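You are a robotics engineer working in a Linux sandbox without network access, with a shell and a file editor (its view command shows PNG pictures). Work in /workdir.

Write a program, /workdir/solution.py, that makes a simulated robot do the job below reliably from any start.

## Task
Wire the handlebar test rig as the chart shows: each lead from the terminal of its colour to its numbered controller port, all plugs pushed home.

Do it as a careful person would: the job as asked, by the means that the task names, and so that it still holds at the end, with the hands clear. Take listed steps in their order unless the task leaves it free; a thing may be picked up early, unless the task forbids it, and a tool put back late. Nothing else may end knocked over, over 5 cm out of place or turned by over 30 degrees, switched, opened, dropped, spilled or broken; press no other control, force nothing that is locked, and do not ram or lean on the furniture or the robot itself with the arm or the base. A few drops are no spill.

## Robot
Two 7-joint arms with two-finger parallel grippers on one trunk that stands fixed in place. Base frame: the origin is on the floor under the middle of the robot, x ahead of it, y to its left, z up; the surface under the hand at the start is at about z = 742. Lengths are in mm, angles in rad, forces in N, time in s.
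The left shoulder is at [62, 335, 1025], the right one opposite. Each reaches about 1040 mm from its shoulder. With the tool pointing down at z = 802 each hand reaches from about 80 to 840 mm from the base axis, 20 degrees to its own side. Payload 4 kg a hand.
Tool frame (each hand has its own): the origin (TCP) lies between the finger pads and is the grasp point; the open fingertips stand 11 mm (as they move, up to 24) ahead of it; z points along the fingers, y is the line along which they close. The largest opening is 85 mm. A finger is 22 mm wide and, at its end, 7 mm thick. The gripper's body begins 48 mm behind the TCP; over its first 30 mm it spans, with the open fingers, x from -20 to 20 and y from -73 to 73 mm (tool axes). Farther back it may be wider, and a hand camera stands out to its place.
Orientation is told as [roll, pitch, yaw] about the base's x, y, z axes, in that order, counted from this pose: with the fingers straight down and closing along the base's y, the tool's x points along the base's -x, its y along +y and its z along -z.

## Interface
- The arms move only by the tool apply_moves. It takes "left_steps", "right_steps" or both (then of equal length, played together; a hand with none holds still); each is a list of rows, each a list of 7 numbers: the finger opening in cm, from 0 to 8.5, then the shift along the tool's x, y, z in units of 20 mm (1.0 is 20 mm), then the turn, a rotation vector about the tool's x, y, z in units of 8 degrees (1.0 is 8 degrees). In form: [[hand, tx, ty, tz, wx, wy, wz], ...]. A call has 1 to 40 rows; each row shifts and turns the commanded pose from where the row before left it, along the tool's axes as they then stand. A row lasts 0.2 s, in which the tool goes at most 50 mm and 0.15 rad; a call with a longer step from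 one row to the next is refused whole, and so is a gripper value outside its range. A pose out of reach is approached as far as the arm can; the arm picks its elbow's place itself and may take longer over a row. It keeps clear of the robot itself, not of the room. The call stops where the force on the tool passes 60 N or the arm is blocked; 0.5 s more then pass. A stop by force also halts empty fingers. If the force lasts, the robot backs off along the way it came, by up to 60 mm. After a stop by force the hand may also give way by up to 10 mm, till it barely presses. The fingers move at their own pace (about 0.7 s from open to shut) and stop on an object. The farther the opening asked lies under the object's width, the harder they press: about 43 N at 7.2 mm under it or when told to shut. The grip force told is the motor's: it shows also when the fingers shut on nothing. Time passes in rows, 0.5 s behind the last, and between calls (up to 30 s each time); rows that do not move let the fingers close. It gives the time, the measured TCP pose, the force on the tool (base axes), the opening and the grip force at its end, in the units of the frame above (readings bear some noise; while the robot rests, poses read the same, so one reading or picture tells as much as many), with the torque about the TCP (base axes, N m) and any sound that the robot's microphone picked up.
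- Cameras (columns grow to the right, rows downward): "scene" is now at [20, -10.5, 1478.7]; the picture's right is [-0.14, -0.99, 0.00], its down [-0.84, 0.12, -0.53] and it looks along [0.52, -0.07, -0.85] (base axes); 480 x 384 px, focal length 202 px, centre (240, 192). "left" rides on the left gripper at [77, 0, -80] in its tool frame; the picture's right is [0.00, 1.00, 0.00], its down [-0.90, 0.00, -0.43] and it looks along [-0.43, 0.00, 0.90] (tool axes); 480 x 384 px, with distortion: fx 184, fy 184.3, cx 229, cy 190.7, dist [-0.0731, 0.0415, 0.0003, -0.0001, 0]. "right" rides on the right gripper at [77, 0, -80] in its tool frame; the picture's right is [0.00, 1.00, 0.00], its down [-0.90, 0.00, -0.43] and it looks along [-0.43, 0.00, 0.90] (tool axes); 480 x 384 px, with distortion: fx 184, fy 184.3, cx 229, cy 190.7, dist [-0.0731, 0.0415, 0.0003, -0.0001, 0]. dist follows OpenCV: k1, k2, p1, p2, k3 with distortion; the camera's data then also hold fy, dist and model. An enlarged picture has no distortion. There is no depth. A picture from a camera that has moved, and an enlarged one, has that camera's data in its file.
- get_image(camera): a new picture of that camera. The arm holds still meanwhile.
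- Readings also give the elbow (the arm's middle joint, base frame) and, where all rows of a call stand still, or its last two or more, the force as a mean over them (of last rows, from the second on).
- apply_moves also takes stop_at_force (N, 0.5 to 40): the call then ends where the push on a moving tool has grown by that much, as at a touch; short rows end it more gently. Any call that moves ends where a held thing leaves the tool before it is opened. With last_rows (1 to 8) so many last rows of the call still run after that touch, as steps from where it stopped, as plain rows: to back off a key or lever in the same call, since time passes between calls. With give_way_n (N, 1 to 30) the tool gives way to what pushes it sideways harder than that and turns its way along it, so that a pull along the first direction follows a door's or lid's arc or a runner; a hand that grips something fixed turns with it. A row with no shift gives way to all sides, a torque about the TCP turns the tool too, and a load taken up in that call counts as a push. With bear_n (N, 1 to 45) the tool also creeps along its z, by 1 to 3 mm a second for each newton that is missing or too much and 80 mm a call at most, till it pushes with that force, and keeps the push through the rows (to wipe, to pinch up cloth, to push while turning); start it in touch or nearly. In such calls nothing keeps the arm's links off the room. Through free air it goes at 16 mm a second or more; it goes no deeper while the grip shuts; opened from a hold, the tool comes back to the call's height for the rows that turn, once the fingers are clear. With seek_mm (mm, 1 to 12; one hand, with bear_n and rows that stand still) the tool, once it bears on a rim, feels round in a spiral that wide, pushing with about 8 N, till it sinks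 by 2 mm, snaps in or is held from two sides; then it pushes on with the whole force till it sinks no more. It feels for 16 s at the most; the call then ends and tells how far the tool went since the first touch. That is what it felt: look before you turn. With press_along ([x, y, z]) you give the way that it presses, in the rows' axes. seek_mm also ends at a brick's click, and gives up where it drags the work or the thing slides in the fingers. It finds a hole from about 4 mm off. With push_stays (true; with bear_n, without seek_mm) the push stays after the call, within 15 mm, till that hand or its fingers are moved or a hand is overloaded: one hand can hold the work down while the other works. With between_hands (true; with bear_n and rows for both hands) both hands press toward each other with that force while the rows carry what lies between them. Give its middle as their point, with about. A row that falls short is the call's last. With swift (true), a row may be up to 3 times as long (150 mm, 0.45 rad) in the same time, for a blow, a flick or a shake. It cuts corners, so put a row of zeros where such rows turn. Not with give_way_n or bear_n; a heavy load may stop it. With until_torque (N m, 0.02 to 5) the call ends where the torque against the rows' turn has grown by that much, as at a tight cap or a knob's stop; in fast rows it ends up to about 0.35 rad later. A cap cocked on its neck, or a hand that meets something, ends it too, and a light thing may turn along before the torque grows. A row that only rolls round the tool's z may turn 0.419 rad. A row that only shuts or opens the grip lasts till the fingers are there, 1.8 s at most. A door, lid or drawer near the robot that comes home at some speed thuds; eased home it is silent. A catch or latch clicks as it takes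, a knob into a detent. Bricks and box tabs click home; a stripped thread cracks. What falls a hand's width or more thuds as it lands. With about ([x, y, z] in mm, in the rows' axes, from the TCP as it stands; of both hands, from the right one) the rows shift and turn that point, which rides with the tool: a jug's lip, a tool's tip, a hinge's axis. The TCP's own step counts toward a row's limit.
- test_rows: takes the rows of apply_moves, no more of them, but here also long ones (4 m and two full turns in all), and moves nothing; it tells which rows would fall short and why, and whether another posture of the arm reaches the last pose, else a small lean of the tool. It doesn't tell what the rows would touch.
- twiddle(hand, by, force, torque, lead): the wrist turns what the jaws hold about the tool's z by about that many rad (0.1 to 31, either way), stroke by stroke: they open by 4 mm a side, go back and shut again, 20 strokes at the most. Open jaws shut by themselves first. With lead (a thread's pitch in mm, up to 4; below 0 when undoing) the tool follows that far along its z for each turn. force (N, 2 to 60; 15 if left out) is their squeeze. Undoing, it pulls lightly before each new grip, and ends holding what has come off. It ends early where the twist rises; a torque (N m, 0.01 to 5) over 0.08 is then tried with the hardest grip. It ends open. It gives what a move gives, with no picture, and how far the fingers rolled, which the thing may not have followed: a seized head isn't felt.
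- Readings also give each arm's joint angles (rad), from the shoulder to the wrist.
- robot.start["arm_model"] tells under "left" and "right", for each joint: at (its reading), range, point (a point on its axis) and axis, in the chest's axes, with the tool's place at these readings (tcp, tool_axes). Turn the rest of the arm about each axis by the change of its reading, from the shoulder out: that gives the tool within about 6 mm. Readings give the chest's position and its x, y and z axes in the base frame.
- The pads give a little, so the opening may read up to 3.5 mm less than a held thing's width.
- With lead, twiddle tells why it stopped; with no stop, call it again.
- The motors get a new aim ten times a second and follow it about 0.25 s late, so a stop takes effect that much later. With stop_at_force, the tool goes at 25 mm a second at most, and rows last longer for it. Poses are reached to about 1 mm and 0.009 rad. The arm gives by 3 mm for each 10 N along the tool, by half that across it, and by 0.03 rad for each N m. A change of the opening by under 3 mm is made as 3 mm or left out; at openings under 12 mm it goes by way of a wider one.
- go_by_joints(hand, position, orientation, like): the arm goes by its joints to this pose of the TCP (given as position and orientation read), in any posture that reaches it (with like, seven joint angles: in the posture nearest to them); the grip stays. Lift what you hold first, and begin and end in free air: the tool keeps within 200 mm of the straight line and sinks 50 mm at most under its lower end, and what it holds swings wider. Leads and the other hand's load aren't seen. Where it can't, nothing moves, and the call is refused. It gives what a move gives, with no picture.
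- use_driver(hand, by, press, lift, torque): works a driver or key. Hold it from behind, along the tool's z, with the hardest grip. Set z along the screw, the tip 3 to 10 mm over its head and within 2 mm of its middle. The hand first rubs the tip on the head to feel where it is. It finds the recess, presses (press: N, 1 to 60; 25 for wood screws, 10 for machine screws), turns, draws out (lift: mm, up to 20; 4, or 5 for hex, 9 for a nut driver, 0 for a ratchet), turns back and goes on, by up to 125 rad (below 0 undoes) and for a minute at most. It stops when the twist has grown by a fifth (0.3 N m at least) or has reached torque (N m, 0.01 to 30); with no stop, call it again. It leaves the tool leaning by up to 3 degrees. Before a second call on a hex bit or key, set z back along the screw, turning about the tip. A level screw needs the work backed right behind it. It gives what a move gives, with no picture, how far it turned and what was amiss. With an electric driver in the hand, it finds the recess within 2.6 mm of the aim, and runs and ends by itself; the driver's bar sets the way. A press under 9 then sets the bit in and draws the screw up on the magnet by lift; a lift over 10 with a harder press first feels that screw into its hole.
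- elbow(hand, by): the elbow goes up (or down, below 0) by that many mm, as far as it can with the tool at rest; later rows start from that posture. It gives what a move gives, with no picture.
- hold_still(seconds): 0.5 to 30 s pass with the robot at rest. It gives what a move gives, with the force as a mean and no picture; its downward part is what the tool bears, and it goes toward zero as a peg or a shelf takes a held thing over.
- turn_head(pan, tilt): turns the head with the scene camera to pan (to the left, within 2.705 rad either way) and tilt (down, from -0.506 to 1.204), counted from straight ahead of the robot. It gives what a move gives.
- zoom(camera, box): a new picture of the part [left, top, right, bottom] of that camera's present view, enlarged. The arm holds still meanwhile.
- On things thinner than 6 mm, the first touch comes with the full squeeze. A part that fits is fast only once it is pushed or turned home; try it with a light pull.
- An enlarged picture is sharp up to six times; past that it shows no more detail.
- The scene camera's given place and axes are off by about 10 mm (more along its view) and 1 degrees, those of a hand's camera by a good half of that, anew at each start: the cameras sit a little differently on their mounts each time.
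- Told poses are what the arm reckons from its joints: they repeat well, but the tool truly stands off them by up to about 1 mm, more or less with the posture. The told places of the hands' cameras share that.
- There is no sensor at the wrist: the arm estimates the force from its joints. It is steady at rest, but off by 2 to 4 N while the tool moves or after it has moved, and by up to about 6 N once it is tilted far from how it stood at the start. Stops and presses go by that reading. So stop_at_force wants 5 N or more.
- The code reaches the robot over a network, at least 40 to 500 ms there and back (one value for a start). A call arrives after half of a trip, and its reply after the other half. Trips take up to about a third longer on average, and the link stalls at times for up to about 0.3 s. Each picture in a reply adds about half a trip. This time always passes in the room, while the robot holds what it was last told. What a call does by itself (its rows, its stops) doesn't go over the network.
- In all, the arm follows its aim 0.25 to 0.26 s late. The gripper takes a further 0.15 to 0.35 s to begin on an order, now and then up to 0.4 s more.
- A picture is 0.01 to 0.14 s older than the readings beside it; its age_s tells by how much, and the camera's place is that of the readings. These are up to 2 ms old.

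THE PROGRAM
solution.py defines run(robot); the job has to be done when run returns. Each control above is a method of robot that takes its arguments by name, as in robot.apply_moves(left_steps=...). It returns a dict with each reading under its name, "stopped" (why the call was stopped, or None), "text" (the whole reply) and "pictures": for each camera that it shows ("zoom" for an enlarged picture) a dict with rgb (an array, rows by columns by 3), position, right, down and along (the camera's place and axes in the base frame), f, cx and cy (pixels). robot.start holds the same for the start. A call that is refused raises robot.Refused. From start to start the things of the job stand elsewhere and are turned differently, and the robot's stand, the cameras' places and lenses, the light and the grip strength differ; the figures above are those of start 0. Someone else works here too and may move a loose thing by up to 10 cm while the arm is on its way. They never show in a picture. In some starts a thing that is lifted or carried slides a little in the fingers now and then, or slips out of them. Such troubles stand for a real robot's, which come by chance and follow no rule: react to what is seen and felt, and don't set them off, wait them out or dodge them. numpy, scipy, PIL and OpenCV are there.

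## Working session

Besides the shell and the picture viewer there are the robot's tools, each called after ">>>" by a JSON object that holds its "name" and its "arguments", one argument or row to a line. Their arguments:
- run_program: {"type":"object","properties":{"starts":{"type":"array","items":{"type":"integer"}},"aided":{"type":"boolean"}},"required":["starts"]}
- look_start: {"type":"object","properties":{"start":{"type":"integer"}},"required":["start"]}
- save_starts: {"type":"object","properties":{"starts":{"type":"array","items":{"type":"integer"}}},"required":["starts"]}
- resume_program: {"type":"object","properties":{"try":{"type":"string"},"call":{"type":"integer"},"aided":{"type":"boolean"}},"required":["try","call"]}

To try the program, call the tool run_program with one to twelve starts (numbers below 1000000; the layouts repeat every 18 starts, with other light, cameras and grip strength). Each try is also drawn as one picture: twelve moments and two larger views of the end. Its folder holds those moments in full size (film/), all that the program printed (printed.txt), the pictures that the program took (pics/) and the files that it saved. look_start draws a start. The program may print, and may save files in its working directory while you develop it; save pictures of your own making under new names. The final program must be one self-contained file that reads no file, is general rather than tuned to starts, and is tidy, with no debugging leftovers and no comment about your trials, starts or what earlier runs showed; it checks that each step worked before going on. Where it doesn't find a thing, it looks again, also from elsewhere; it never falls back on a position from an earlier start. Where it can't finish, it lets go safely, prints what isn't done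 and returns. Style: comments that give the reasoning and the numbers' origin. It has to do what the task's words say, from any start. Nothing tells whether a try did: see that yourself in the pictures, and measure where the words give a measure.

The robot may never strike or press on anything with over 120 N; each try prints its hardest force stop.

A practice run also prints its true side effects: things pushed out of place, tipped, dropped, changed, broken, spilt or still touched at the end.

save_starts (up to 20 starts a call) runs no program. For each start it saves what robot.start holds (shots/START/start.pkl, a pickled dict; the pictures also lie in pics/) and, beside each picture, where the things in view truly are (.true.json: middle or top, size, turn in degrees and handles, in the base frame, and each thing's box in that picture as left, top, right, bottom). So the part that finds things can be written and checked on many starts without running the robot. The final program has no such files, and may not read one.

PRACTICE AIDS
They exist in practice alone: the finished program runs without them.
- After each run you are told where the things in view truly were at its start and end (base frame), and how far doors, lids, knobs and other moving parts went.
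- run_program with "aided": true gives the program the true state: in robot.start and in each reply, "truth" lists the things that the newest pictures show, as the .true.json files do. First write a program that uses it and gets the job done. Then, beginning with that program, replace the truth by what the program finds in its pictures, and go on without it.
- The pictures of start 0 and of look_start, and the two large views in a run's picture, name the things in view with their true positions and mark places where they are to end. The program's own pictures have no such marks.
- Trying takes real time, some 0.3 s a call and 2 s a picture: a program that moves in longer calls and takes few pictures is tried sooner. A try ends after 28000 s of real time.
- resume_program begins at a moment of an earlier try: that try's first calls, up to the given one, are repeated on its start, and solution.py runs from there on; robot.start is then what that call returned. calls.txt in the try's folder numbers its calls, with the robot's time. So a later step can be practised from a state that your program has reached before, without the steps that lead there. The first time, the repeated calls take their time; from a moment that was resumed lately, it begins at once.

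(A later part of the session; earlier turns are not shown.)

```bash
cd /workdir && wc -l src/*.py && cat src/70_job.py
```

```text
   98 src/10_head.py
   86 src/20_view.py
  144 src/30_rig.py
  254 src/40_leads.py
  230 src/50_arm.py
  338 src/60_hand.py
  408 src/70_job.py
 1558 total


# ---------------------------------------------------------------- the job

ARM_REACH = (350.0, 715.0)      # from the shoulder, seen from above, with the fingers pointing down
FIELD = ((-290.0, -70.0), (-320.0, 385.0))      # the clear part of the bench, in the rig's coordinates
EDGE = -350.0           # the bench's front edge
MAX_GAP = 2.0           # a plug that is home is seen within this of its socket
MAX_STEPS = 60          # ten would do; the rest is for setbacks


class Job:
    def __init__(self, robot):
        self.robot = robot
        self.hands = [Hand(robot, name) for name in SIDE]
        self.lookouts = [None, *self.hands]     # the first one's camera looks at the bench; None is the head
        self.survey = self.rig = self.plan = None
        self.wired = {}             # socket: how far its plug stands short of home
        self.loose = {}             # colour of an unfinished lead: its plugs on the bench, from right to left
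        self.colour = None          # the lead in work
        self.setbacks = Counter()   # by colour, since its last success
        self.reseats = Counter()    # by socket
        self.stuck = set()          # colours whose plug is to be drawn elsewhere before the next attempt
        self.phantoms = []          # places where a seeming plug proved to be none
        self.pinched = []           # places where a cord was pinched, so as not to repeat what didn't help

    def sockets(self, colour):
        """The two sockets of a lead, from right to left."""
        return sorted((colour, self.survey.chart[colour]), key=SOCKETS.get)

    def vacant(self, colour):
        return [socket for socket in self.sockets(colour) if socket not in self.wired]

    def anchors(self, colour):
        """Where the cord leaves plugs that are already in."""
        return [self.rig.point(BOOT_END - BODY_FRONT, SOCKETS[socket]) for socket in self.sockets(colour)
                if socket in self.wired]

    def left_of(self, plug):
        return self.rig.local(plug.centre)[1]

    def in_field(self, points):
        local = self.rig.local(points)
        return np.all([(local[..., k] >= low) & (local[..., k] <= high) for k, (low, high) in enumerate(FIELD)], axis=0)

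    def in_bay(self, points):
        """Whether points lie where a finished lead may fence them off: within the reach of its cord,
        and between its sockets or, for its bulge, up to 15 mm beside them."""
        inward, left, _ = np.moveaxis(self.rig.local(points), -1, 0)
        inside = np.zeros(inward.shape, bool)
        for colour in set(COLOURS) - set(self.loose):
            low, high = (SOCKETS[socket] for socket in self.sockets(colour))
            way = sum(np.hypot(inward - BOOT_END + BODY_FRONT, left - end) for end in (low, high))
            inside |= (way < CORD_LENGTH) & (left > low - 15) & (left < high + 15)
        return inside

    def nearest_first(self, point):
        return sorted(self.hands, key=lambda hand: apart(point, hand.shoulder))

    # ------------------------------------------------------------ looking

    def overview(self):
        """Looks at the bench with the hands out of the way. Gives the (colour, socket) that don't
        look as they should: a cord may have pulled a plug out, or one may have slipped half in."""
        for hand in self.hands:
            hand.park()
        views = self.survey.bench_views(self.lookouts[0])
        lying = self.rig.point(0, 0, PLUG_RADIUS - SOCKET_HEIGHT)
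        self.plan = Plan(views, lying, self.rig.yaw, (-400, 0), (-480, 500), 1.0)
        fronts = Plan(views, self.rig.origin, self.rig.yaw, (-90, 10), (-300, 390), 1.0)
        doubtful = []
        for colour in COLOURS:
            for socket in self.sockets(colour):
                gap = fronts.gap(colour, self.rig, socket)
                if socket in self.wired and gap is not None and gap <= MAX_GAP:
                    self.wired[socket] = gap
                elif socket in self.wired or gap is not None:
                    doubtful.append((colour, socket))
        return doubtful

    def inspect(self, colour, socket):
        """Looks at a socket from close above, and pushes its plug home unless that is known and
        seen to be so. Tells whether anything was touched."""
        self.colour = colour
        point = self.rig.point(-20, SOCKETS[socket])
        hand = self.nearest_first(point)[0]
        gaps = (plan.gap(colour, hand.rig, socket) for plan in hand.looks_down(point, self.rig.yaw, hand.rig.origin[2]))
        gap = next((gap for gap in gaps if gap is not None), None)
        log("INSPECT", socket, gap)  #D
        known = self.wired.pop(socket, None) is not None
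        if gap is not None and (gap > MAX_GAP or not known) and self.reseats[socket] < 3:
            self.reseats[socket] += 1
            hand.reseat(colour, socket, gap)
            self.wired[socket] = 0.0
            return True
        if gap is not None and known:
            self.wired[socket] = gap
        hand.park()
        return False

    def loose_plugs(self, colour):
        """The likeliest plugs on the bench, as many as the lead still has to have there."""
        found = []
        for plug in self.plan.plugs(colour):
            if len(self.cord_of(plug)) < 12:
                plug.score *= 0.6       # no 60 mm of cord behind it: more likely some other thing
            disproved = any(apart(plug.centre, point) < 15 for point in self.phantoms)
            if self.rig.local(plug.centre)[0] < -15 and plug.score > (0.7 if disproved else 0.3):
                found.append(plug)
        return sorted(sorted(found, key=lambda plug: -plug.score)[:len(self.vacant(colour))], key=self.left_of)

    def lost_end(self, colour):
        """The cord's course, from the end at which no plug is seen. It is traced both ways from
        the longest piece that shows. If none does, the next look is taken from elsewhere."""
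        seen = cv2.blur(self.plan.maps[colour], (3, 3)) * self.in_field(self.plan.grid)
        if seen.max() < 0.3:
            self.lookouts.append(self.lookouts.pop(0))
            raise Trouble("the lead is not to be seen")
        parts, _ = ndimage.label(seen > 0.5 * seen.max())
        points = self.plan.grid[parts == np.bincount(parts[parts > 0]).argmax()]
        seed = points[len(points) // 2]
        yaws = np.radians(np.arange(0, 180, 6))
        yaw = yaws[self.plan.mean(self.plan.maps[colour], seed, yaws, np.arange(-12, 13, 3), [0]).argmax()]
        trail = np.r_[self.plan.trace(colour, seed, yaw)[:0:-1], self.plan.trace(colour, seed, yaw + np.pi)]
        known = self.anchors(colour) + [plug.point(BOOT_END) for plug in self.loose[colour]]
        return max((trail, trail[::-1]), key=lambda way: min((apart(way[0], point) for point in known), default=0))

    def search(self, colour, point):
        """Looks from close above round a point; gives a further loose plug of the lead, or none."""
        hand = self.nearest_first(point)[0]
        plan = hand.look_down(point, self.rig.yaw, self.rig.bench + PLUG_RADIUS)
        hand.park()
        # A plug that is in shows within 45 mm of its anchor, being higher than the plan's level.
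        return [plug for plug in plan.plugs(colour)
                if all(apart(plug.centre, other.centre) > 11 for other in self.loose[colour])
                and all(apart(plug.centre, anchor) > 45 for anchor in self.anchors(colour))][:1]

    # ------------------------------------------------------------ choosing

    def next_colour(self):
        """A lead that is carried along sweeps the loose ones that it passes, so those nearest to
        their sockets go first. But a lead that is begun is finished, unless it has had four setbacks."""
        places = {colour: np.mean([self.left_of(plug) for plug in plugs]) for colour, plugs in self.loose.items() if plugs}

        def sweep(colour):
            if colour not in places:
                return 0.0
            start, goal = places[colour], np.mean([SOCKETS[socket] for socket in self.sockets(colour)])
            passed = [place for place in places.values() if (place - start) * (goal - place) > 0]
            return sum(abs(goal - place) for place in passed) + 0.2 * abs(goal - start)
        return min(self.loose, key=lambda colour: (self.setbacks[colour] // 4, len(self.vacant(colour)), sweep(colour)))

    def spots(self, colour, near, hand):
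        """Places to lay a plug, facing the rig, within the reach of the hand and of the cord, and well
        off the edge. Room for the fingers (up to 26 mm all round) counts ten times as much as nearness."""
        room = self.plan.room(np.maximum(self.plan.others[colour], self.plan.maps[colour]), 18)
        centres = self.plan.grid[::10, ::10].reshape(-1, 3)
        reach = apart(centres, hand.shoulder)
        good = self.in_field(centres) & (reach > ARM_REACH[0]) & (reach < ARM_REACH[1])
        good &= self.rig.local(centres)[:, 0] > EDGE + 95
        for anchor in self.anchors(colour):
            good &= apart(centres, anchor) < CORD_LENGTH - 70
        centres = centres[good]
        free = np.min([self.plan.values(room, centres + along * heading(self.rig.yaw)) for along in (-20, 0, 20)], axis=0)
        cost = apart(centres, near) - 10 * np.minimum(free, 26)
        return [Plug(colour, centre, self.rig.yaw) for centre in centres[np.argsort(cost)]]

    def under_wiring(self, plug):
        """Whether a plug that is in is over the place where the fingers would go."""
        inward, left, _ = self.rig.local(plug.point(GRIP_AT))
        return inward > CLEAR_OF_PLUGS and any(abs(left - SOCKETS[socket]) < 36 for socket in self.wired)

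    def pinch_cost(self, colour, trail, k, room):
        """How bad the k-th point of a cord is for pinching it. It should be near the plug, and leave
        the fingers 18 mm of room, also from the rest of that cord. In a bay they can't move freely;
        nearer to the rig than 62 mm they meet the plugs that are in; and within 130 mm of its own
        socket a cord still hangs in the air."""
        rest = np.delete(trail, slice(max(k - 8, 0), k + 9), axis=0)
        free = min(self.plan.values(room, trail[k:k + 1])[0], np.min(apart(rest, trail[k]) - 2, initial=18))
        cost = 0.3 * k - 2 * free + 10 * self.in_bay(trail[k]) + 30 * (self.rig.local(trail[k])[0] > -62)
        cost += sum(0.3 * max(130 - apart(trail[k], anchor), 0) for anchor in self.anchors(colour))
        return cost + sum(10 * (apart(trail[k], point) < 15) for point in self.pinched)

    def pull_costs(self, colour, trail, k, pulls, room):
        """How bad each pull at the k-th point of a cord is. The plug is taken to follow like the
        end of a chain with links of 15 mm. All weights are in mm of room round that plug."""
        chain = np.r_[trail[k::-3], [trail[0] + 4 * (trail[0] - trail[1])]]     # the last point is the plug's body
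        links, start = apart(chain[1:], chain[:-1]), chain[-1]
        chain = np.repeat(chain[:, None], len(pulls), axis=1)
        crossed = np.zeros(len(pulls))
        for _ in range(24):
            chain[0] += pulls / 24
            crossed = np.maximum(crossed, 16 - self.plan.values(room, chain[0]))
            for j, link in enumerate(links):
                toward = chain[j + 1] - chain[j]
                chain[j + 1] = chain[j] + toward * link / np.maximum(np.linalg.norm(toward, axis=1, keepdims=True), link)
        fingers, body, nose = chain[0], chain[-1], (chain[-1] - chain[-2]) / links[-1]

        # The plug should have moved, and lie free, out of the bays and facing the rig.
        cost = -0.3 * np.minimum(apart(body, start), 60) - np.minimum(self.plan.values(room, body), 28)
        cost += 8 * self.in_bay(body) - 6 * nose @ heading(self.rig.yaw) + 50 * ~self.in_field(body)
        # The fingers should cross no other cord, and neither push their own together, which kinks
        # and twists it, nor draw it taut.
        squeeze = (apart(trail, trail[k]) - apart(trail, fingers[:, None])).max(1)
        cost += 0.03 * np.linalg.norm(pulls, axis=1) + crossed + 0.15 * np.maximum(squeeze, 0)
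        for anchor in self.anchors(colour):
            cost += 100 * (apart(fingers, anchor) > CORD_LENGTH - 5 * k - 30)
        return cost + 100 * ~self.in_field(fingers)

    def tows(self, colour, trail):
        """Ways to draw the plug at the head of the trail into the open, the best first:
        (the piece of cord to pinch, the pull)."""
        room = self.plan.room(self.plan.others[colour], SOCKET_HEIGHT)
        pulls = np.array([length * heading(yaw) for length in (50, 80, 120) for yaw in np.radians(np.arange(0, 360, 15))])
        if self.rig.local(trail[0])[0] < EDGE:
            # A wired lead can hang over the edge by 160 mm. Unless all that is drawn up at once, it slips back.
            pulls = np.array([self.rig.point(200, left) - self.rig.origin for left in range(-150, 151, 30)])
        ways = []
        for k in range(3, len(trail) - 2, 3):
            if EDGE + 25 < self.rig.local(trail[k])[0] < -45:       # on the bench, and off the rig's base board
                yaw = bearing(trail[k - 2] - trail[k + 2])
                cord = Plug(colour, trail[k] - GRIP_AT * heading(yaw), yaw)
                costs = self.pinch_cost(colour, trail, k, room) + self.pull_costs(colour, trail, k, pulls, room)
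                ways += [(costs[j], cord, pulls[j]) for j in np.argsort(costs)[:2]]
        return [way[1:] for way in sorted(ways, key=lambda way: way[0])]

    def buried(self, colour):
        """Whether a lead that is still quite loose may lie under a wired cord, or has a plug out of sight."""
        points = [point for plug in self.loose[colour] for point in (plug.centre, *self.cord_of(plug))]
        return not self.anchors(colour) and (len(self.loose[colour]) < 2 or self.in_bay(np.array(points)).any())

    def choices(self, colour):
        """The plugs that may be taken next and the sockets that they may go to, the best first."""
        # The left plug is for the left socket, so that the cord doesn't cross itself; and the
        # one that leads the way goes first, so that it isn't dragged over the other.
        plugs, sockets = self.loose[colour], self.vacant(colour)
        if np.mean([SOCKETS[socket] for socket in sockets]) > np.mean([self.left_of(plug) for plug in plugs]):
            plugs, sockets = plugs[::-1], sockets[::-1]
        if not self.buried(colour):
            return plugs[:1], sockets[:1]

        # A buried lead is laid out anew, so either plug will do. The better one has room for the
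        # fingers and is outside the bay: lifted from inside, the lead may throw that cord over itself.
        room = self.plan.room(self.plan.others[colour], SOCKET_HEIGHT)

        def freedom(plug):
            free = self.plan.values(room, plug.patch((BOOT_END, PIN_TIP), 1)).min()
            return min(free, 16) - 10 * self.in_bay(plug.centre) - 50 * self.under_wiring(plug)
        return sorted(plugs, key=freedom, reverse=True), sockets

    def way_out(self, hand, plug, socket, onward):
        """The poses that free a buried lead; else none. Carried straight off, it would wind the
        wired cord round the fingers."""
        if not self.buried(plug.colour):
            return []
        # Its other plug is set down 320 mm to the side of the socket, which leaves the cord slack.
        other, = set(self.sockets(plug.colour)) - {socket}
        aside = np.sign(SOCKETS[other] - SOCKETS[socket])
        spot = self.spots(plug.colour, self.rig.point(-220, SOCKETS[socket] + 320 * aside), hand)[0].centre
        log("  spot", self.rig.local(spot))  #D
        way = hand.way_out(plug, spot, -aside * leftward(self.rig.yaw))
        return way if hand.can_grip(plug, then=way + onward) else []

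    # ------------------------------------------------------------ acting

    def connect(self, plug, sockets):
        """Takes the plug to one of the sockets, if one hand can do both; as upright as may be."""
        for lean, socket in itertools.product(LEANS, sockets):
            for hand in self.nearest_first((plug.centre + self.rig.socket(socket)) / 2):
                if hand.can_grip(plug, then=hand.reach_for(socket, lean)):
                    log("=== connect", plug.colour, socket, hand.name, np.degrees(lean))  #D
                    way_out = self.way_out(hand, plug, socket, hand.reach_for(socket, lean))
                    log("  out", [hand.rig.local(p[0]) for p in way_out[1:2]])  #D
                    hand.take(plug)
                    hand.gently(*way_out, *hand.way_to(socket, hand.lying, lean))
                    hand.seat(plug.colour, socket, lean)
                    self.wired[socket] = 0.0
                    self.setbacks[plug.colour] = 0
                    return True
        return False

    def relay(self, plug, near):
        """Lays the plug down at a good place near a point, if a hand can."""
        for flip in (0.0, np.pi):
            for hand in self.nearest_first(plug.centre):
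                if not hand.can_grip(plug, flip):
                    continue
                for spot in self.spots(plug.colour, near, hand)[:60:6]:
                    if hand.can_grip(plug, flip, [hand.over(spot, CARRY, flip), hand.over(spot, 1, flip)]):
                        log("=== relay", plug.colour, hand.name, flip, self.rig.local(spot.centre))  #D
                        hand.take(plug, flip)
                        hand.lower(spot, flip)
                        hand.touch_down()
                        hand.let_go()
                        return True
        return False

    def tow(self, colour, trail):
        """Draws the plug at the head of the trail into the open by its cord."""
        for cord, pull in self.tows(colour, trail)[:10]:
            for hand, flip in itertools.product(self.nearest_first(cord.centre), (0.0, np.pi)):
                if hand.can_grip(cord, flip, [hand.over(cord.moved(pull), 1, flip)]):
                    log("=== tow", colour, hand.name, flip, self.rig.local(cord.centre), pull)  #D
                    self.pinched.append(cord.centre)
                    hand.drag(cord, pull, flip)
                    return
        raise Trouble("no hand gets at the cord")

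    def cord_of(self, plug):
        return self.plan.trace(plug.colour, plug.point(BOOT_END), plug.yaw + np.pi)

    def advance(self, colour):
        """One step toward wiring this lead. A plug that is not seen is sought at the cord's end. Where
        none is to be had, or one has snagged or failed twice, it is drawn elsewhere by its cord."""
        self.colour = colour
        if len(self.loose[colour]) < len(self.vacant(colour)):
            trail = self.lost_end(colour)
            self.loose[colour] = sorted(self.loose[colour] + self.search(colour, trail[0]), key=self.left_of)
            log("=== search", colour, self.rig.local(trail[0]), len(trail), len(self.loose[colour]))  #D
            if not self.loose[colour]:
                self.tow(colour, trail)
                return

        plugs, sockets = self.choices(colour)
        if colour not in self.stuck and not self.under_wiring(plugs[0]):
            try:
                if any(self.connect(plug, sockets) for plug in plugs if not self.under_wiring(plug)):
                    return
                if self.relay(plugs[0], self.rig.point(-140, SOCKETS[sockets[0]])):
                    return
            except Missing as missing:
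                self.phantoms.append(missing.place)
                raise
            except Trouble as trouble:
                if isinstance(trouble, Snagged) or self.setbacks[colour] % 2:
                    self.stuck.add(colour)
                raise
        self.stuck.discard(colour)
        self.tow(colour, self.cord_of(plugs[0]))

    def free_hands(self, snagged=False):
        """Lays down what a hand holds: at a free place, or where it is if its cord won't follow."""
        for hand in self.hands:
            if hand.parked or self.plan is None:
                continue
            if hand.holding and hand.height > 10:
                hand.relax()
                inward = hand.rig.local(hand.pose[0])[0]
                hand.shift(min(0.0, -70 - inward) * heading(hand.rig.yaw), step=4.0)    # out from between the sockets
                here = hand.beneath(self.colour)
                spots = [] if snagged else self.spots(self.colour, here.centre - 50 * heading(hand.rig.yaw), hand)
                for centre in [spot.centre for spot in spots[:1]] + [here.centre]:
                    with suppress(Trouble):
                        hand.lower(Plug(self.colour, centre, here.yaw))
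                        break
                hand.touch_down()
            hand.let_go()

    def step(self):
        """One look and one deed. Tells whether there was anything left to do."""
        for colour, socket in self.overview():
            if self.inspect(colour, socket):
                return True
        self.loose = {colour: self.loose_plugs(colour) for colour in COLOURS if self.vacant(colour)}
        log("loose", {c: [(*np.round(self.rig.local(p.centre)[:2]).astype(int).tolist(), int(np.degrees(p.yaw)), round(p.score, 2)) for p in ps] for c, ps in self.loose.items()})  #D
        if self.loose:
            self.advance(self.next_colour())
        return bool(self.loose)

    def work(self):
        self.survey = Survey(self.robot, self.hands)
        self.rig = self.survey.rig
        for _ in range(MAX_STEPS):
            try:
                if not self.step():
                    return
            except (Trouble, self.robot.Refused) as trouble:
                print(f"Setback with the {self.colour} lead: {trouble}.")
                log("TROUBLE", self.colour, trouble)  #D
                self.setbacks[self.colour] += 1
                self.free_hands(isinstance(trouble, Snagged))
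        raise Trouble("too many setbacks")

    def report(self):
        if self.survey is None:
            print("Not done: no lead is wired.")
            return
        for colour in COLOURS:
            port = self.survey.chart[colour]
            undone = [name for socket, name in ((colour, "its terminal"), (port, f"port {port}"))
                      if self.wired.get(socket, np.inf) > MAX_GAP]
            if undone:
                print(f"Not done: the {colour} lead is not home in {' and '.join(undone)}.")
            else:
                print(f"The {colour} lead runs from its terminal to port {port}; both plugs are home.")


def run(robot):
    job = Job(robot)
    try:
        job.work()
    except (Trouble, robot.Refused) as trouble:
        print(f"Giving up: {trouble}.")
        with suppress(Trouble, robot.Refused):
            job.free_hands()
            for hand in job.hands:
                hand.park()
    job.report()
```

```bash
cd /workdir && cat src/60_hand.py
```

```text
# ---------------------------------------------------------------- handling a plug

FINGERTIP = 24.0        # how far the nearly shut fingertips stand ahead of the TCP
FINGER_HALF_WIDTH, FINGER_THICKNESS = 11.0, 7.0
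WRIST = 310.0           # how far the wrist is behind the TCP
GRIP_AT = -5.0          # along the plug: the fingers then end 8 mm short of the rig when it is home
JAWS = 22.0             # leaves 5 mm on each side of a plug, and still fits between two ports
# Heights of the fingertips above the bench: just over a lying plug; with a held plug well over
# those that are in; and for looking down, with the hand over the handlebar's height.
SKIM, CARRY, HOVER = 14.0, 70.0, 115.0
CLEAR_OF_PLUGS = -58.0  # a plug that is in stands out 38 mm; the fingers' middle keeps 20 more from it
HANGING = CORD_LENGTH + 80      # height of the TCP from which a whole lead hangs free
LEANS = np.radians([0, 20, 35])


def lying_hold(height, dip=0.0):
    """The hold on a plug that lies flat, gripped with the fingertips so high above the bench."""
    return Hold(np.array([GRIP_AT, 0.0, FINGERTIP + height - PLUG_RADIUS]), dip)


class Hand(Arm):
    """An arm that takes, carries, plugs in and lays down. It grips from above, with its camera
    over the cord. With flip = pi it grips the other way round, which only serves for laying down."""

    def __init__(self, robot, name):
        super().__init__(robot, name)
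        self.floor = 0.5            # where the fingertips last met the bare bench, against where it is seen
        self.lying = lying_hold(1.0)

    @property
    def height(self):
        return self.pose[0][2] - FINGERTIP - self.rig.bench

    @property
    def holding(self):
        return self.jaws == 0 and self.read("opening") > 1.2        # a cord reads 2 to 3

    @property
    def snapped(self):
        return "snap" in str(self.reply.get("heard"))

    def over(self, plug, height, flip=0.0):
        """The pose for gripping the plug, with the fingertips so high above the bench."""
        return np.r_[plug.point(GRIP_AT)[:2], self.rig.bench + FINGERTIP + height], tool_axes(plug.yaw + flip)

    def beneath(self, colour):
        """Where the held plug would lie if it were set straight down."""
        position, axes = self.aim
        yaw = bearing(-axes[:, 0])
        return Plug(colour, position - GRIP_AT * heading(yaw), yaw)

    def raised(self, height):
        """The present pose, but with the fingertips so high above the bench."""
        return np.r_[self.aim[0][:2], self.rig.bench + FINGERTIP + height], self.aim[1]

    def before(self, socket, hold, lean, depth, up=0.0):
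        """The pose that puts the pin's tip so deep into the socket, in line with it. Leaning
        turns the hand about the plug's axis toward its own shoulder, which lengthens its reach."""
        axes = Rotation.from_euler("ZXY", [self.rig.yaw, -SIDE[self.name] * lean, -hold.dip]).as_matrix() @ FINGERS_DOWN
        return self.rig.point(depth, SOCKETS[socket], up) - axes @ hold.point(PIN_TIP), axes

    def aloft(self, point, up):
        """A pose high over a point. The hand points away from the shoulder and leans so that the
        wrist is 380 mm from it. Nearer, the upper arm would pass through the upright, and the arm
        would come down again wound up to the end of its first joint."""
        lean = np.arcsin(np.clip((apart(point, self.shoulder) - 380) / WRIST, 0, 0.84))
        return np.r_[point[:2], self.rig.bench + up], tool_axes(bearing(point - self.shoulder), -lean)

    def way_out(self, plug, spot, onward):
        """Up, till the whole lead has slid from under whatever lies on it. The plug first goes nose
        up and toward the rig, where a wired cord that rides on its tail is drawn straight down off
        it. Then over to the spot, and on and down from there, which lays the lead out on top of all."""
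        near_rig = self.rig.point(-55, self.rig.local(plug.centre)[1])
        spot = spot + 40 * heading(bearing(spot - self.shoulder))      # the cord hangs down that far behind the fingers
        return [self.aloft(near_rig, 180), self.aloft(near_rig - 70 * heading(self.rig.yaw), HANGING),
                self.aloft(spot, HANGING), self.aloft(spot + 200 * onward, HANGING - 220)]

    def way_to(self, socket, hold, lean):
        """Over the cords of the plugs that are in, then down with the pin 22 mm short of the
        socket: room for a plug that has slid forward in the fingers."""
        return [self.before(socket, hold, lean, depth, up) for depth, up in ((-65, 34), (-22, 34), (-22, 0))]

    def reach_for(self, socket, lean):
        """The poses that plugging in may call for. A plug that sits nose up takes the wrist
        farther out, and the arm has to aim well past home to push."""
        hold = lying_hold(1.0, dip=-0.1)
        return self.way_to(socket, hold, lean) + [self.before(socket, hold, lean, 35), self.before(socket, hold, lean, HOME, 30)]

    def can_grip(self, plug, flip=0.0, then=()):
        """Whether the fingers clear the rig's base board (it juts out 15 mm), the camera clears
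        the handlebar (45 mm in), and the arm reaches the plug and the poses that are to follow."""
        position, axes = self.over(plug, 1, flip)
        tips = position + np.array([[x, y, 0] for x in (-FINGER_HALF_WIDTH, FINGER_HALF_WIDTH)
                                    for y in (-JAWS / 2 - FINGER_THICKNESS, JAWS / 2 + FINGER_THICKNESS)]) @ axes.T
        if self.rig.local(tips)[:, 0].max() > -18 or self.rig.local(position + 105 * axes[:, 0])[0] > 25:
            return False
        return self.can_follow([self.over(plug, height, flip) for height in (HOVER, 1, CARRY)] + list(then))

    def gently(self, *path):
        """Moves with a stop at 8 N: twice the force reading's error, and no harm to a caught cord.
        Tilting the hand adds to that error, some 7 N a radian. After a stop it goes back the way it
        came, which slackens and unwinds that cord."""
        passed = [self.aim]
        for pose in path:
            tilt = np.linalg.norm(pose[1][:, 2] - self.aim[1][:, 2])
            arrived = self.move(pose, step=20.0, stop_at_force=float(8 + 7 * tilt))
            if self.reply["stopped"] or (pose is path[-1] and not arrived):
                log("  stopped", self.reply["stopped"], self.rig.local(self.pose[0]), self.read("wrist_force"))  #D
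                self.move(*reversed(passed), step=20.0, stop_at_force=15.0)
                raise Snagged("the hand was stopped on its way")
            passed.append(self.aim)
            if pose[0][2] > self.rig.bench + 160 and self.holding: self.robot.get_image(camera="scene")  #D

    def touch_down(self):
        """Lowers the fingers from close above till they touch, and tells at what height that is."""
        self.move(self.raised(-4), step=4.0, stop_at_force=5.0)
        if abs(self.height) < 2.0 and not self.holding:     # a cord under them would make it 4
            self.floor = self.height
        return self.height

    def look_down(self, point, yaw, level, aside=0.0):
        """A close plan of the surroundings of a point. With the hand 50 mm beyond it, the camera
        is nearly straight above it; but the fingers don't go over the rig."""
        lookout = np.r_[point[:2], self.rig.bench + FINGERTIP + HOVER] + 50 * heading(yaw) + aside * leftward(yaw)
        lookout -= max(0.0, self.rig.local(lookout)[0] + 10) * heading(self.rig.yaw)
        self.move((lookout, tool_axes(yaw)), jaws=JAWS, step=48.0)
        middle = np.r_[point[:2], level]
        view = self.look_at(plane_grid(middle, heading(yaw), (-55, 55), leftward(yaw), (-55, 55), 110))
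        return Plan([view], middle, yaw, (-110, 90), (-100, 100), 0.5)

    def looks_down(self, point, yaw, level):
        """Plans from above and, if asked for, from aside: a cord in the air then hides another part."""
        return (self.look_down(point, yaw, level, aside * SIDE[self.name]) for aside in (0.0, 45.0))

    def find_again(self, plug, flip):
        for plan in self.looks_down(plug.centre, plug.yaw + flip, self.rig.bench + PLUG_RADIUS):
            near = [found for found in plan.plugs(plug.colour)
                    if apart(found.centre, plug.centre) < 30 and abs(wrap(found.yaw - plug.yaw)) < 0.8]
            if near:        # a lead's two plugs may lie side by side, so nearness counts as well
                return max(near, key=lambda found: found.score - apart(found.centre, plug.centre) / 50), plan
        raise Missing(plug.centre)

    def come_down(self, plug, flip, plan, room):
        """Brings the open fingers over the plug. Where a cord is in their way, they come down
        shut at the nearest free place, slide over the plug and open there: that brushes it aside.
        They go up to 12 mm too far at first, since a cord springs back."""
        length = (GRIP_AT - FINGER_HALF_WIDTH, GRIP_AT + FINGER_HALF_WIDTH)
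        skim = self.floor + SKIM
        if plan.values(room, plug.patch(length, JAWS / 2 + FINGER_THICKNESS)).min() > 2:
            self.move(self.over(plug, CARRY, flip))
            self.gently(self.over(plug, skim + 4, flip))
            return
        shifts = plane_grid(np.zeros(3), heading(plug.yaw), (-45, 45), leftward(plug.yaw), (-45, 45), 3.0)
        for shift in sorted(shifts.reshape(-1, 3), key=np.linalg.norm):
            tips = plug.moved(shift).patch(length, FINGER_THICKNESS)
            if plan.values(room, tips).min() > 3.5 and self.rig.local(tips)[..., 0].max() < -25:
                log("  brush", shift[:2], self.floor)  #D
                self.move(self.over(plug.moved(shift), CARRY, flip), jaws=0.0)
                self.set_jaws(0.0)
                beyond = -12 * shift / max(np.linalg.norm(shift), 12)
                self.gently(*(self.over(plug.moved(by), skim, flip) for by in (shift, beyond, 0)))
                self.set_jaws(JAWS)
                self.look_in_hand()  #D
                return
        raise Trouble("there is no room for the fingers")

    def grip(self, plug, height, flip):
        self.move(self.over(plug, height, flip), jaws=JAWS)
        self.set_jaws(0.0)
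        self.lying = lying_hold(height)
        log("  grip", height, self.read("opening"))  #D

    def take(self, plug, flip=0.0):
        """Grips the plug and lifts it."""
        plug, plan = self.find_again(plug, flip)
        log("take", self.name, self.rig.local(plug.centre)[:2], np.degrees(plug.yaw), plug.score)  #D
        along, across = ((plan.grid - plug.centre) @ axis for axis in (heading(plug.yaw), leftward(plug.yaw)))
        itself = (np.abs(across) < 10) & (along > -45) & (along < PIN_TIP + 4)
        room = plan.room(np.maximum(plan.others[plug.colour], plan.maps[plug.colour] * ~itself), SOCKET_HEIGHT)
        self.come_down(plug, flip, plan, room)

        # The pads have to reach down to the plug's widest part. Standing on one cord, they still do.
        lowest = self.touch_down() + 1
        if lowest > PLUG_RADIUS + 1.5:
            log("  high", lowest)  #D
            raise Trouble("the fingers came down on something")
        self.grip(plug, lowest, flip)
        if self.read("opening") > 13.2 and lowest < 3:
            # The body is 12 to 13 mm wide, so a cord is caught beside it; from 4.5 mm up the pads miss that.
            self.grip(plug, 4.5, flip)
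        if not 11.0 < self.read("opening") < 14.0:
            raise Trouble("the fingers did not close on the plug")
        if not flip:
            self.see_hold(plug.colour)

        # A cord across its nose or tail would ride up on it, so it is first drawn from under that;
        # but no nearer to the rig than the plugs that are in allow.
        for part, slide in (((0, PIN_TIP), -25), ((BOOT_END, 0), 35)):
            if plan.values(room, plug.patch(part, PLUG_RADIUS)).min() < 4:
                goal = self.aim[0] + slide * heading(plug.yaw) + UP
                inward = self.rig.local(np.array([goal, self.aim[0]]))[:, 0]
                goal -= max(0.0, inward[0] - max(inward[1], CLEAR_OF_PLUGS)) * heading(self.rig.yaw)
                log("  back", slide)  #D
                self.gently((goal, self.aim[1]))
                break
        self.gently(self.raised(CARRY))

    def look_in_hand(self):
        position, axes = self.pose
        return self.look_at(position + np.array([[x, y, 19.0] for x in (-55, 32) for y in (-20, 20)]) @ axes.T)

    def see_hold(self, colour):
        if not self.holding:
            raise Trouble("the plug has slipped from the fingers")
        hold = measure_hold(self.look_in_hand(), self.pose, self.lying, colour)
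        if hold is None:
            raise Trouble("the plug is not cleanly in the fingers")
        return hold

    def depth(self, hold):
        """How far the pin's tip is past the rig's front."""
        position, axes = self.pose
        return self.rig.local(position + axes @ hold.point(PIN_TIP))[0]

    def depth_in(self, colour, socket):
        """How deep the pin is in the socket, or 0 if it is elsewhere. The hold is measured anew, since
        the plug may have slid in the fingers; under load that is good to some 4 mm."""
        hold = self.see_hold(colour)
        position, axes = self.pose
        inward, left, up = self.rig.local(position + axes @ hold.point(PIN_TIP))
        log("  in", inward, left - SOCKETS[socket], up)  #D
        return inward if inward < HOME + 5 and np.hypot(left - SOCKETS[socket], up) < 5 else 0.0

    def brace(self):
        """Swings the elbow aside, with the tool at rest, till the wrist can bear a full push. Its
        hinge gives way at 9 N m, so 45 N may act on it with a lever of 200 mm at the most."""
        for _ in range(5):
            (position, axes), elbow = self.pose, self.read("elbow")
            hinge = np.cross(position - elbow, axes[:, 2])
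            lever = abs(hinge @ np.cross(heading(self.rig.yaw), WRIST * axes[:, 2])) / np.linalg.norm(hinge)
            log("  lever", lever, elbow, self.read("wrist_force"))  #D
            if lever < 200 or elbow[2] < self.shoulder[2] + 100 or self.snapped:
                return
            self.reply = self.robot.elbow(hand=self.name, by=-25)

    def push(self, socket, hold, lean):
        """Pushes straight in till the plug is home or will not go on, and tells whether it snapped.
        The arm gives like a spring, so each 5 mm of aim adds some 7 N. It also swerves and turns, which
        would jam the pin. So each step makes up for that turn, yields to the force across by the arm's
        own 0.3 mm a newton, and comes back to the line on which the pin went in, lest the plug buckle.
        The snap comes up to 2 mm before home, so one more step follows."""
        inward, aside, turn, line = heading(self.rig.yaw), np.zeros(3), np.eye(3), None
        snapped = arrived = False
        for aim in np.arange(max(5, self.depth(hold) + 3), 41, 5):
            position, axes = self.before(socket, hold, lean, aim)
            moved = self.move((position + aside + (axes - turn @ axes) @ hold.point(PIN_TIP), turn @ axes), step=3.0)
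            if not arrived and self.read("wrist_force") @ inward < -20:
                self.brace()
            force = self.read("wrist_force")
            log("  push", aim, self.depth(hold), -force @ inward, self.reply.get("heard"), force[1:], aside[1:], np.degrees(Rotation.from_matrix(turn).as_rotvec()))  #D
            snapped |= self.snapped
            on_the_rim = force @ inward < -12 and self.depth(hold) < 0.8
            if arrived or on_the_rim or not moved or not self.holding:
                break
            arrived = snapped or self.depth(hold) > HOME
            off = self.pose[0] - position + (self.pose[1] - axes) @ hold.centre
            line = off if line is None else line
            aside += 0.3 * force - (off - line)
            aside -= aside @ inward * inward
            turn = axes @ self.pose[1].T @ turn
        return snapped

    def seek(self, hold):
        """Feels round for the hole, then pushes with the 45 N that a plug takes at the most."""
        self.relax()
        self.reply = self.robot.apply_moves(**{f"{self.name}_steps": [[0.0] * 7] * 2},
                                            bear_n=45, seek_mm=5, press_along=hold.forward.tolist())
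        self.aim = self.pose
        log("  seek", self.depth(hold), self.reply.get("heard"), self.reply["stopped"])  #D
        return self.snapped

    def seat(self, colour, socket, lean):
        """Pushes the held plug home and lets go of it."""
        # Lining up a badly tilted plug would bring the hand to the bench, to the handlebar or out of
        # reach; and fingers that stand out past the body would meet the rig before it is home.
        hold = self.see_hold(colour)
        corners = np.array([[-FINGER_HALF_WIDTH, 0, z] for z in (-5, FINGERTIP)])
        if (not -0.25 < hold.dip < 0.4 or ((corners - hold.centre) @ hold.forward).max() > BODY_FRONT - 1
                or not self.can_follow([self.before(socket, hold, lean, 30)])):
            raise Trouble("the plug sits badly in the fingers")
        if self.depth(hold) < -6:
            self.gently(self.before(socket, hold, lean, -12))
        depth = HOME if self.push(socket, hold, lean) else self.depth_in(colour, socket)
        if depth < HOME - 1 and (depth > 3 or abs(hold.dip) < 0.12):    # a tilted plug's pin may be far off the hole
            depth = HOME if self.seek(hold) else self.depth_in(colour, socket)
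        self.relax()
        if depth <= 3:
            raise Trouble("the pin does not find the hole")
        self.set_jaws(JAWS - 1)
        self.shift(-50 * self.aim[1][:, 2] - 5 * heading(self.rig.yaw), stop_at_force=10.0)
        self.aim = self.pose        # after a seek the rows count from a few mm off the last aim
        if depth < HOME - 1:        # it stays in; the next look finds it, and the nearer hand takes it anew
            raise Trouble("the plug sticks half way")

    def reseat(self, colour, socket, gap):
        """Grips a plug that stands out of its socket, where it is, and pushes it home."""
        lean = next((lean for lean in LEANS if self.can_follow(self.reach_for(socket, lean))), LEANS[-1])
        self.lying = lying_hold(1.0)
        position, axes = self.before(socket, self.lying, lean, HOME - gap)
        self.move((position - 45 * axes[:, 2], axes), jaws=JAWS - 2)
        self.gently((position, axes))
        self.set_jaws(0.0)
        self.seat(colour, socket, lean)

    def drag(self, cord, pull, flip):
        """Pinches a cord on the bench, draws it along low down, and lets go."""
        self.move(self.over(cord, HOVER, flip), self.over(cord, CARRY, flip), jaws=JAWS - 4)
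        self.gently(self.over(cord, 12, flip))
        if self.touch_down() > 6:
            raise Trouble("the fingers came down on something")
        self.move(self.raised(self.height + 0.6))
        self.set_jaws(0.0)
        log("  cord", self.height, self.read("opening"))  #D
        if not self.holding:
            raise Trouble("the fingers did not close on the cord")
        self.gently(self.over(cord, 5, flip), self.over(cord.moved(pull), 5, flip))
        self.let_go()

    def lower(self, spot, flip=0.0):
        """Brings what the hand holds close above a spot, with the fingers straight down."""
        self.gently(self.raised(max(self.height, CARRY)), self.over(spot, CARRY, flip), self.over(spot, 20, flip))

    def let_go(self):
        """Opens, wide enough for a plug that swings round to come free."""
        self.shift(UP)
        self.set_jaws(36.0 if self.holding else JAWS)
```

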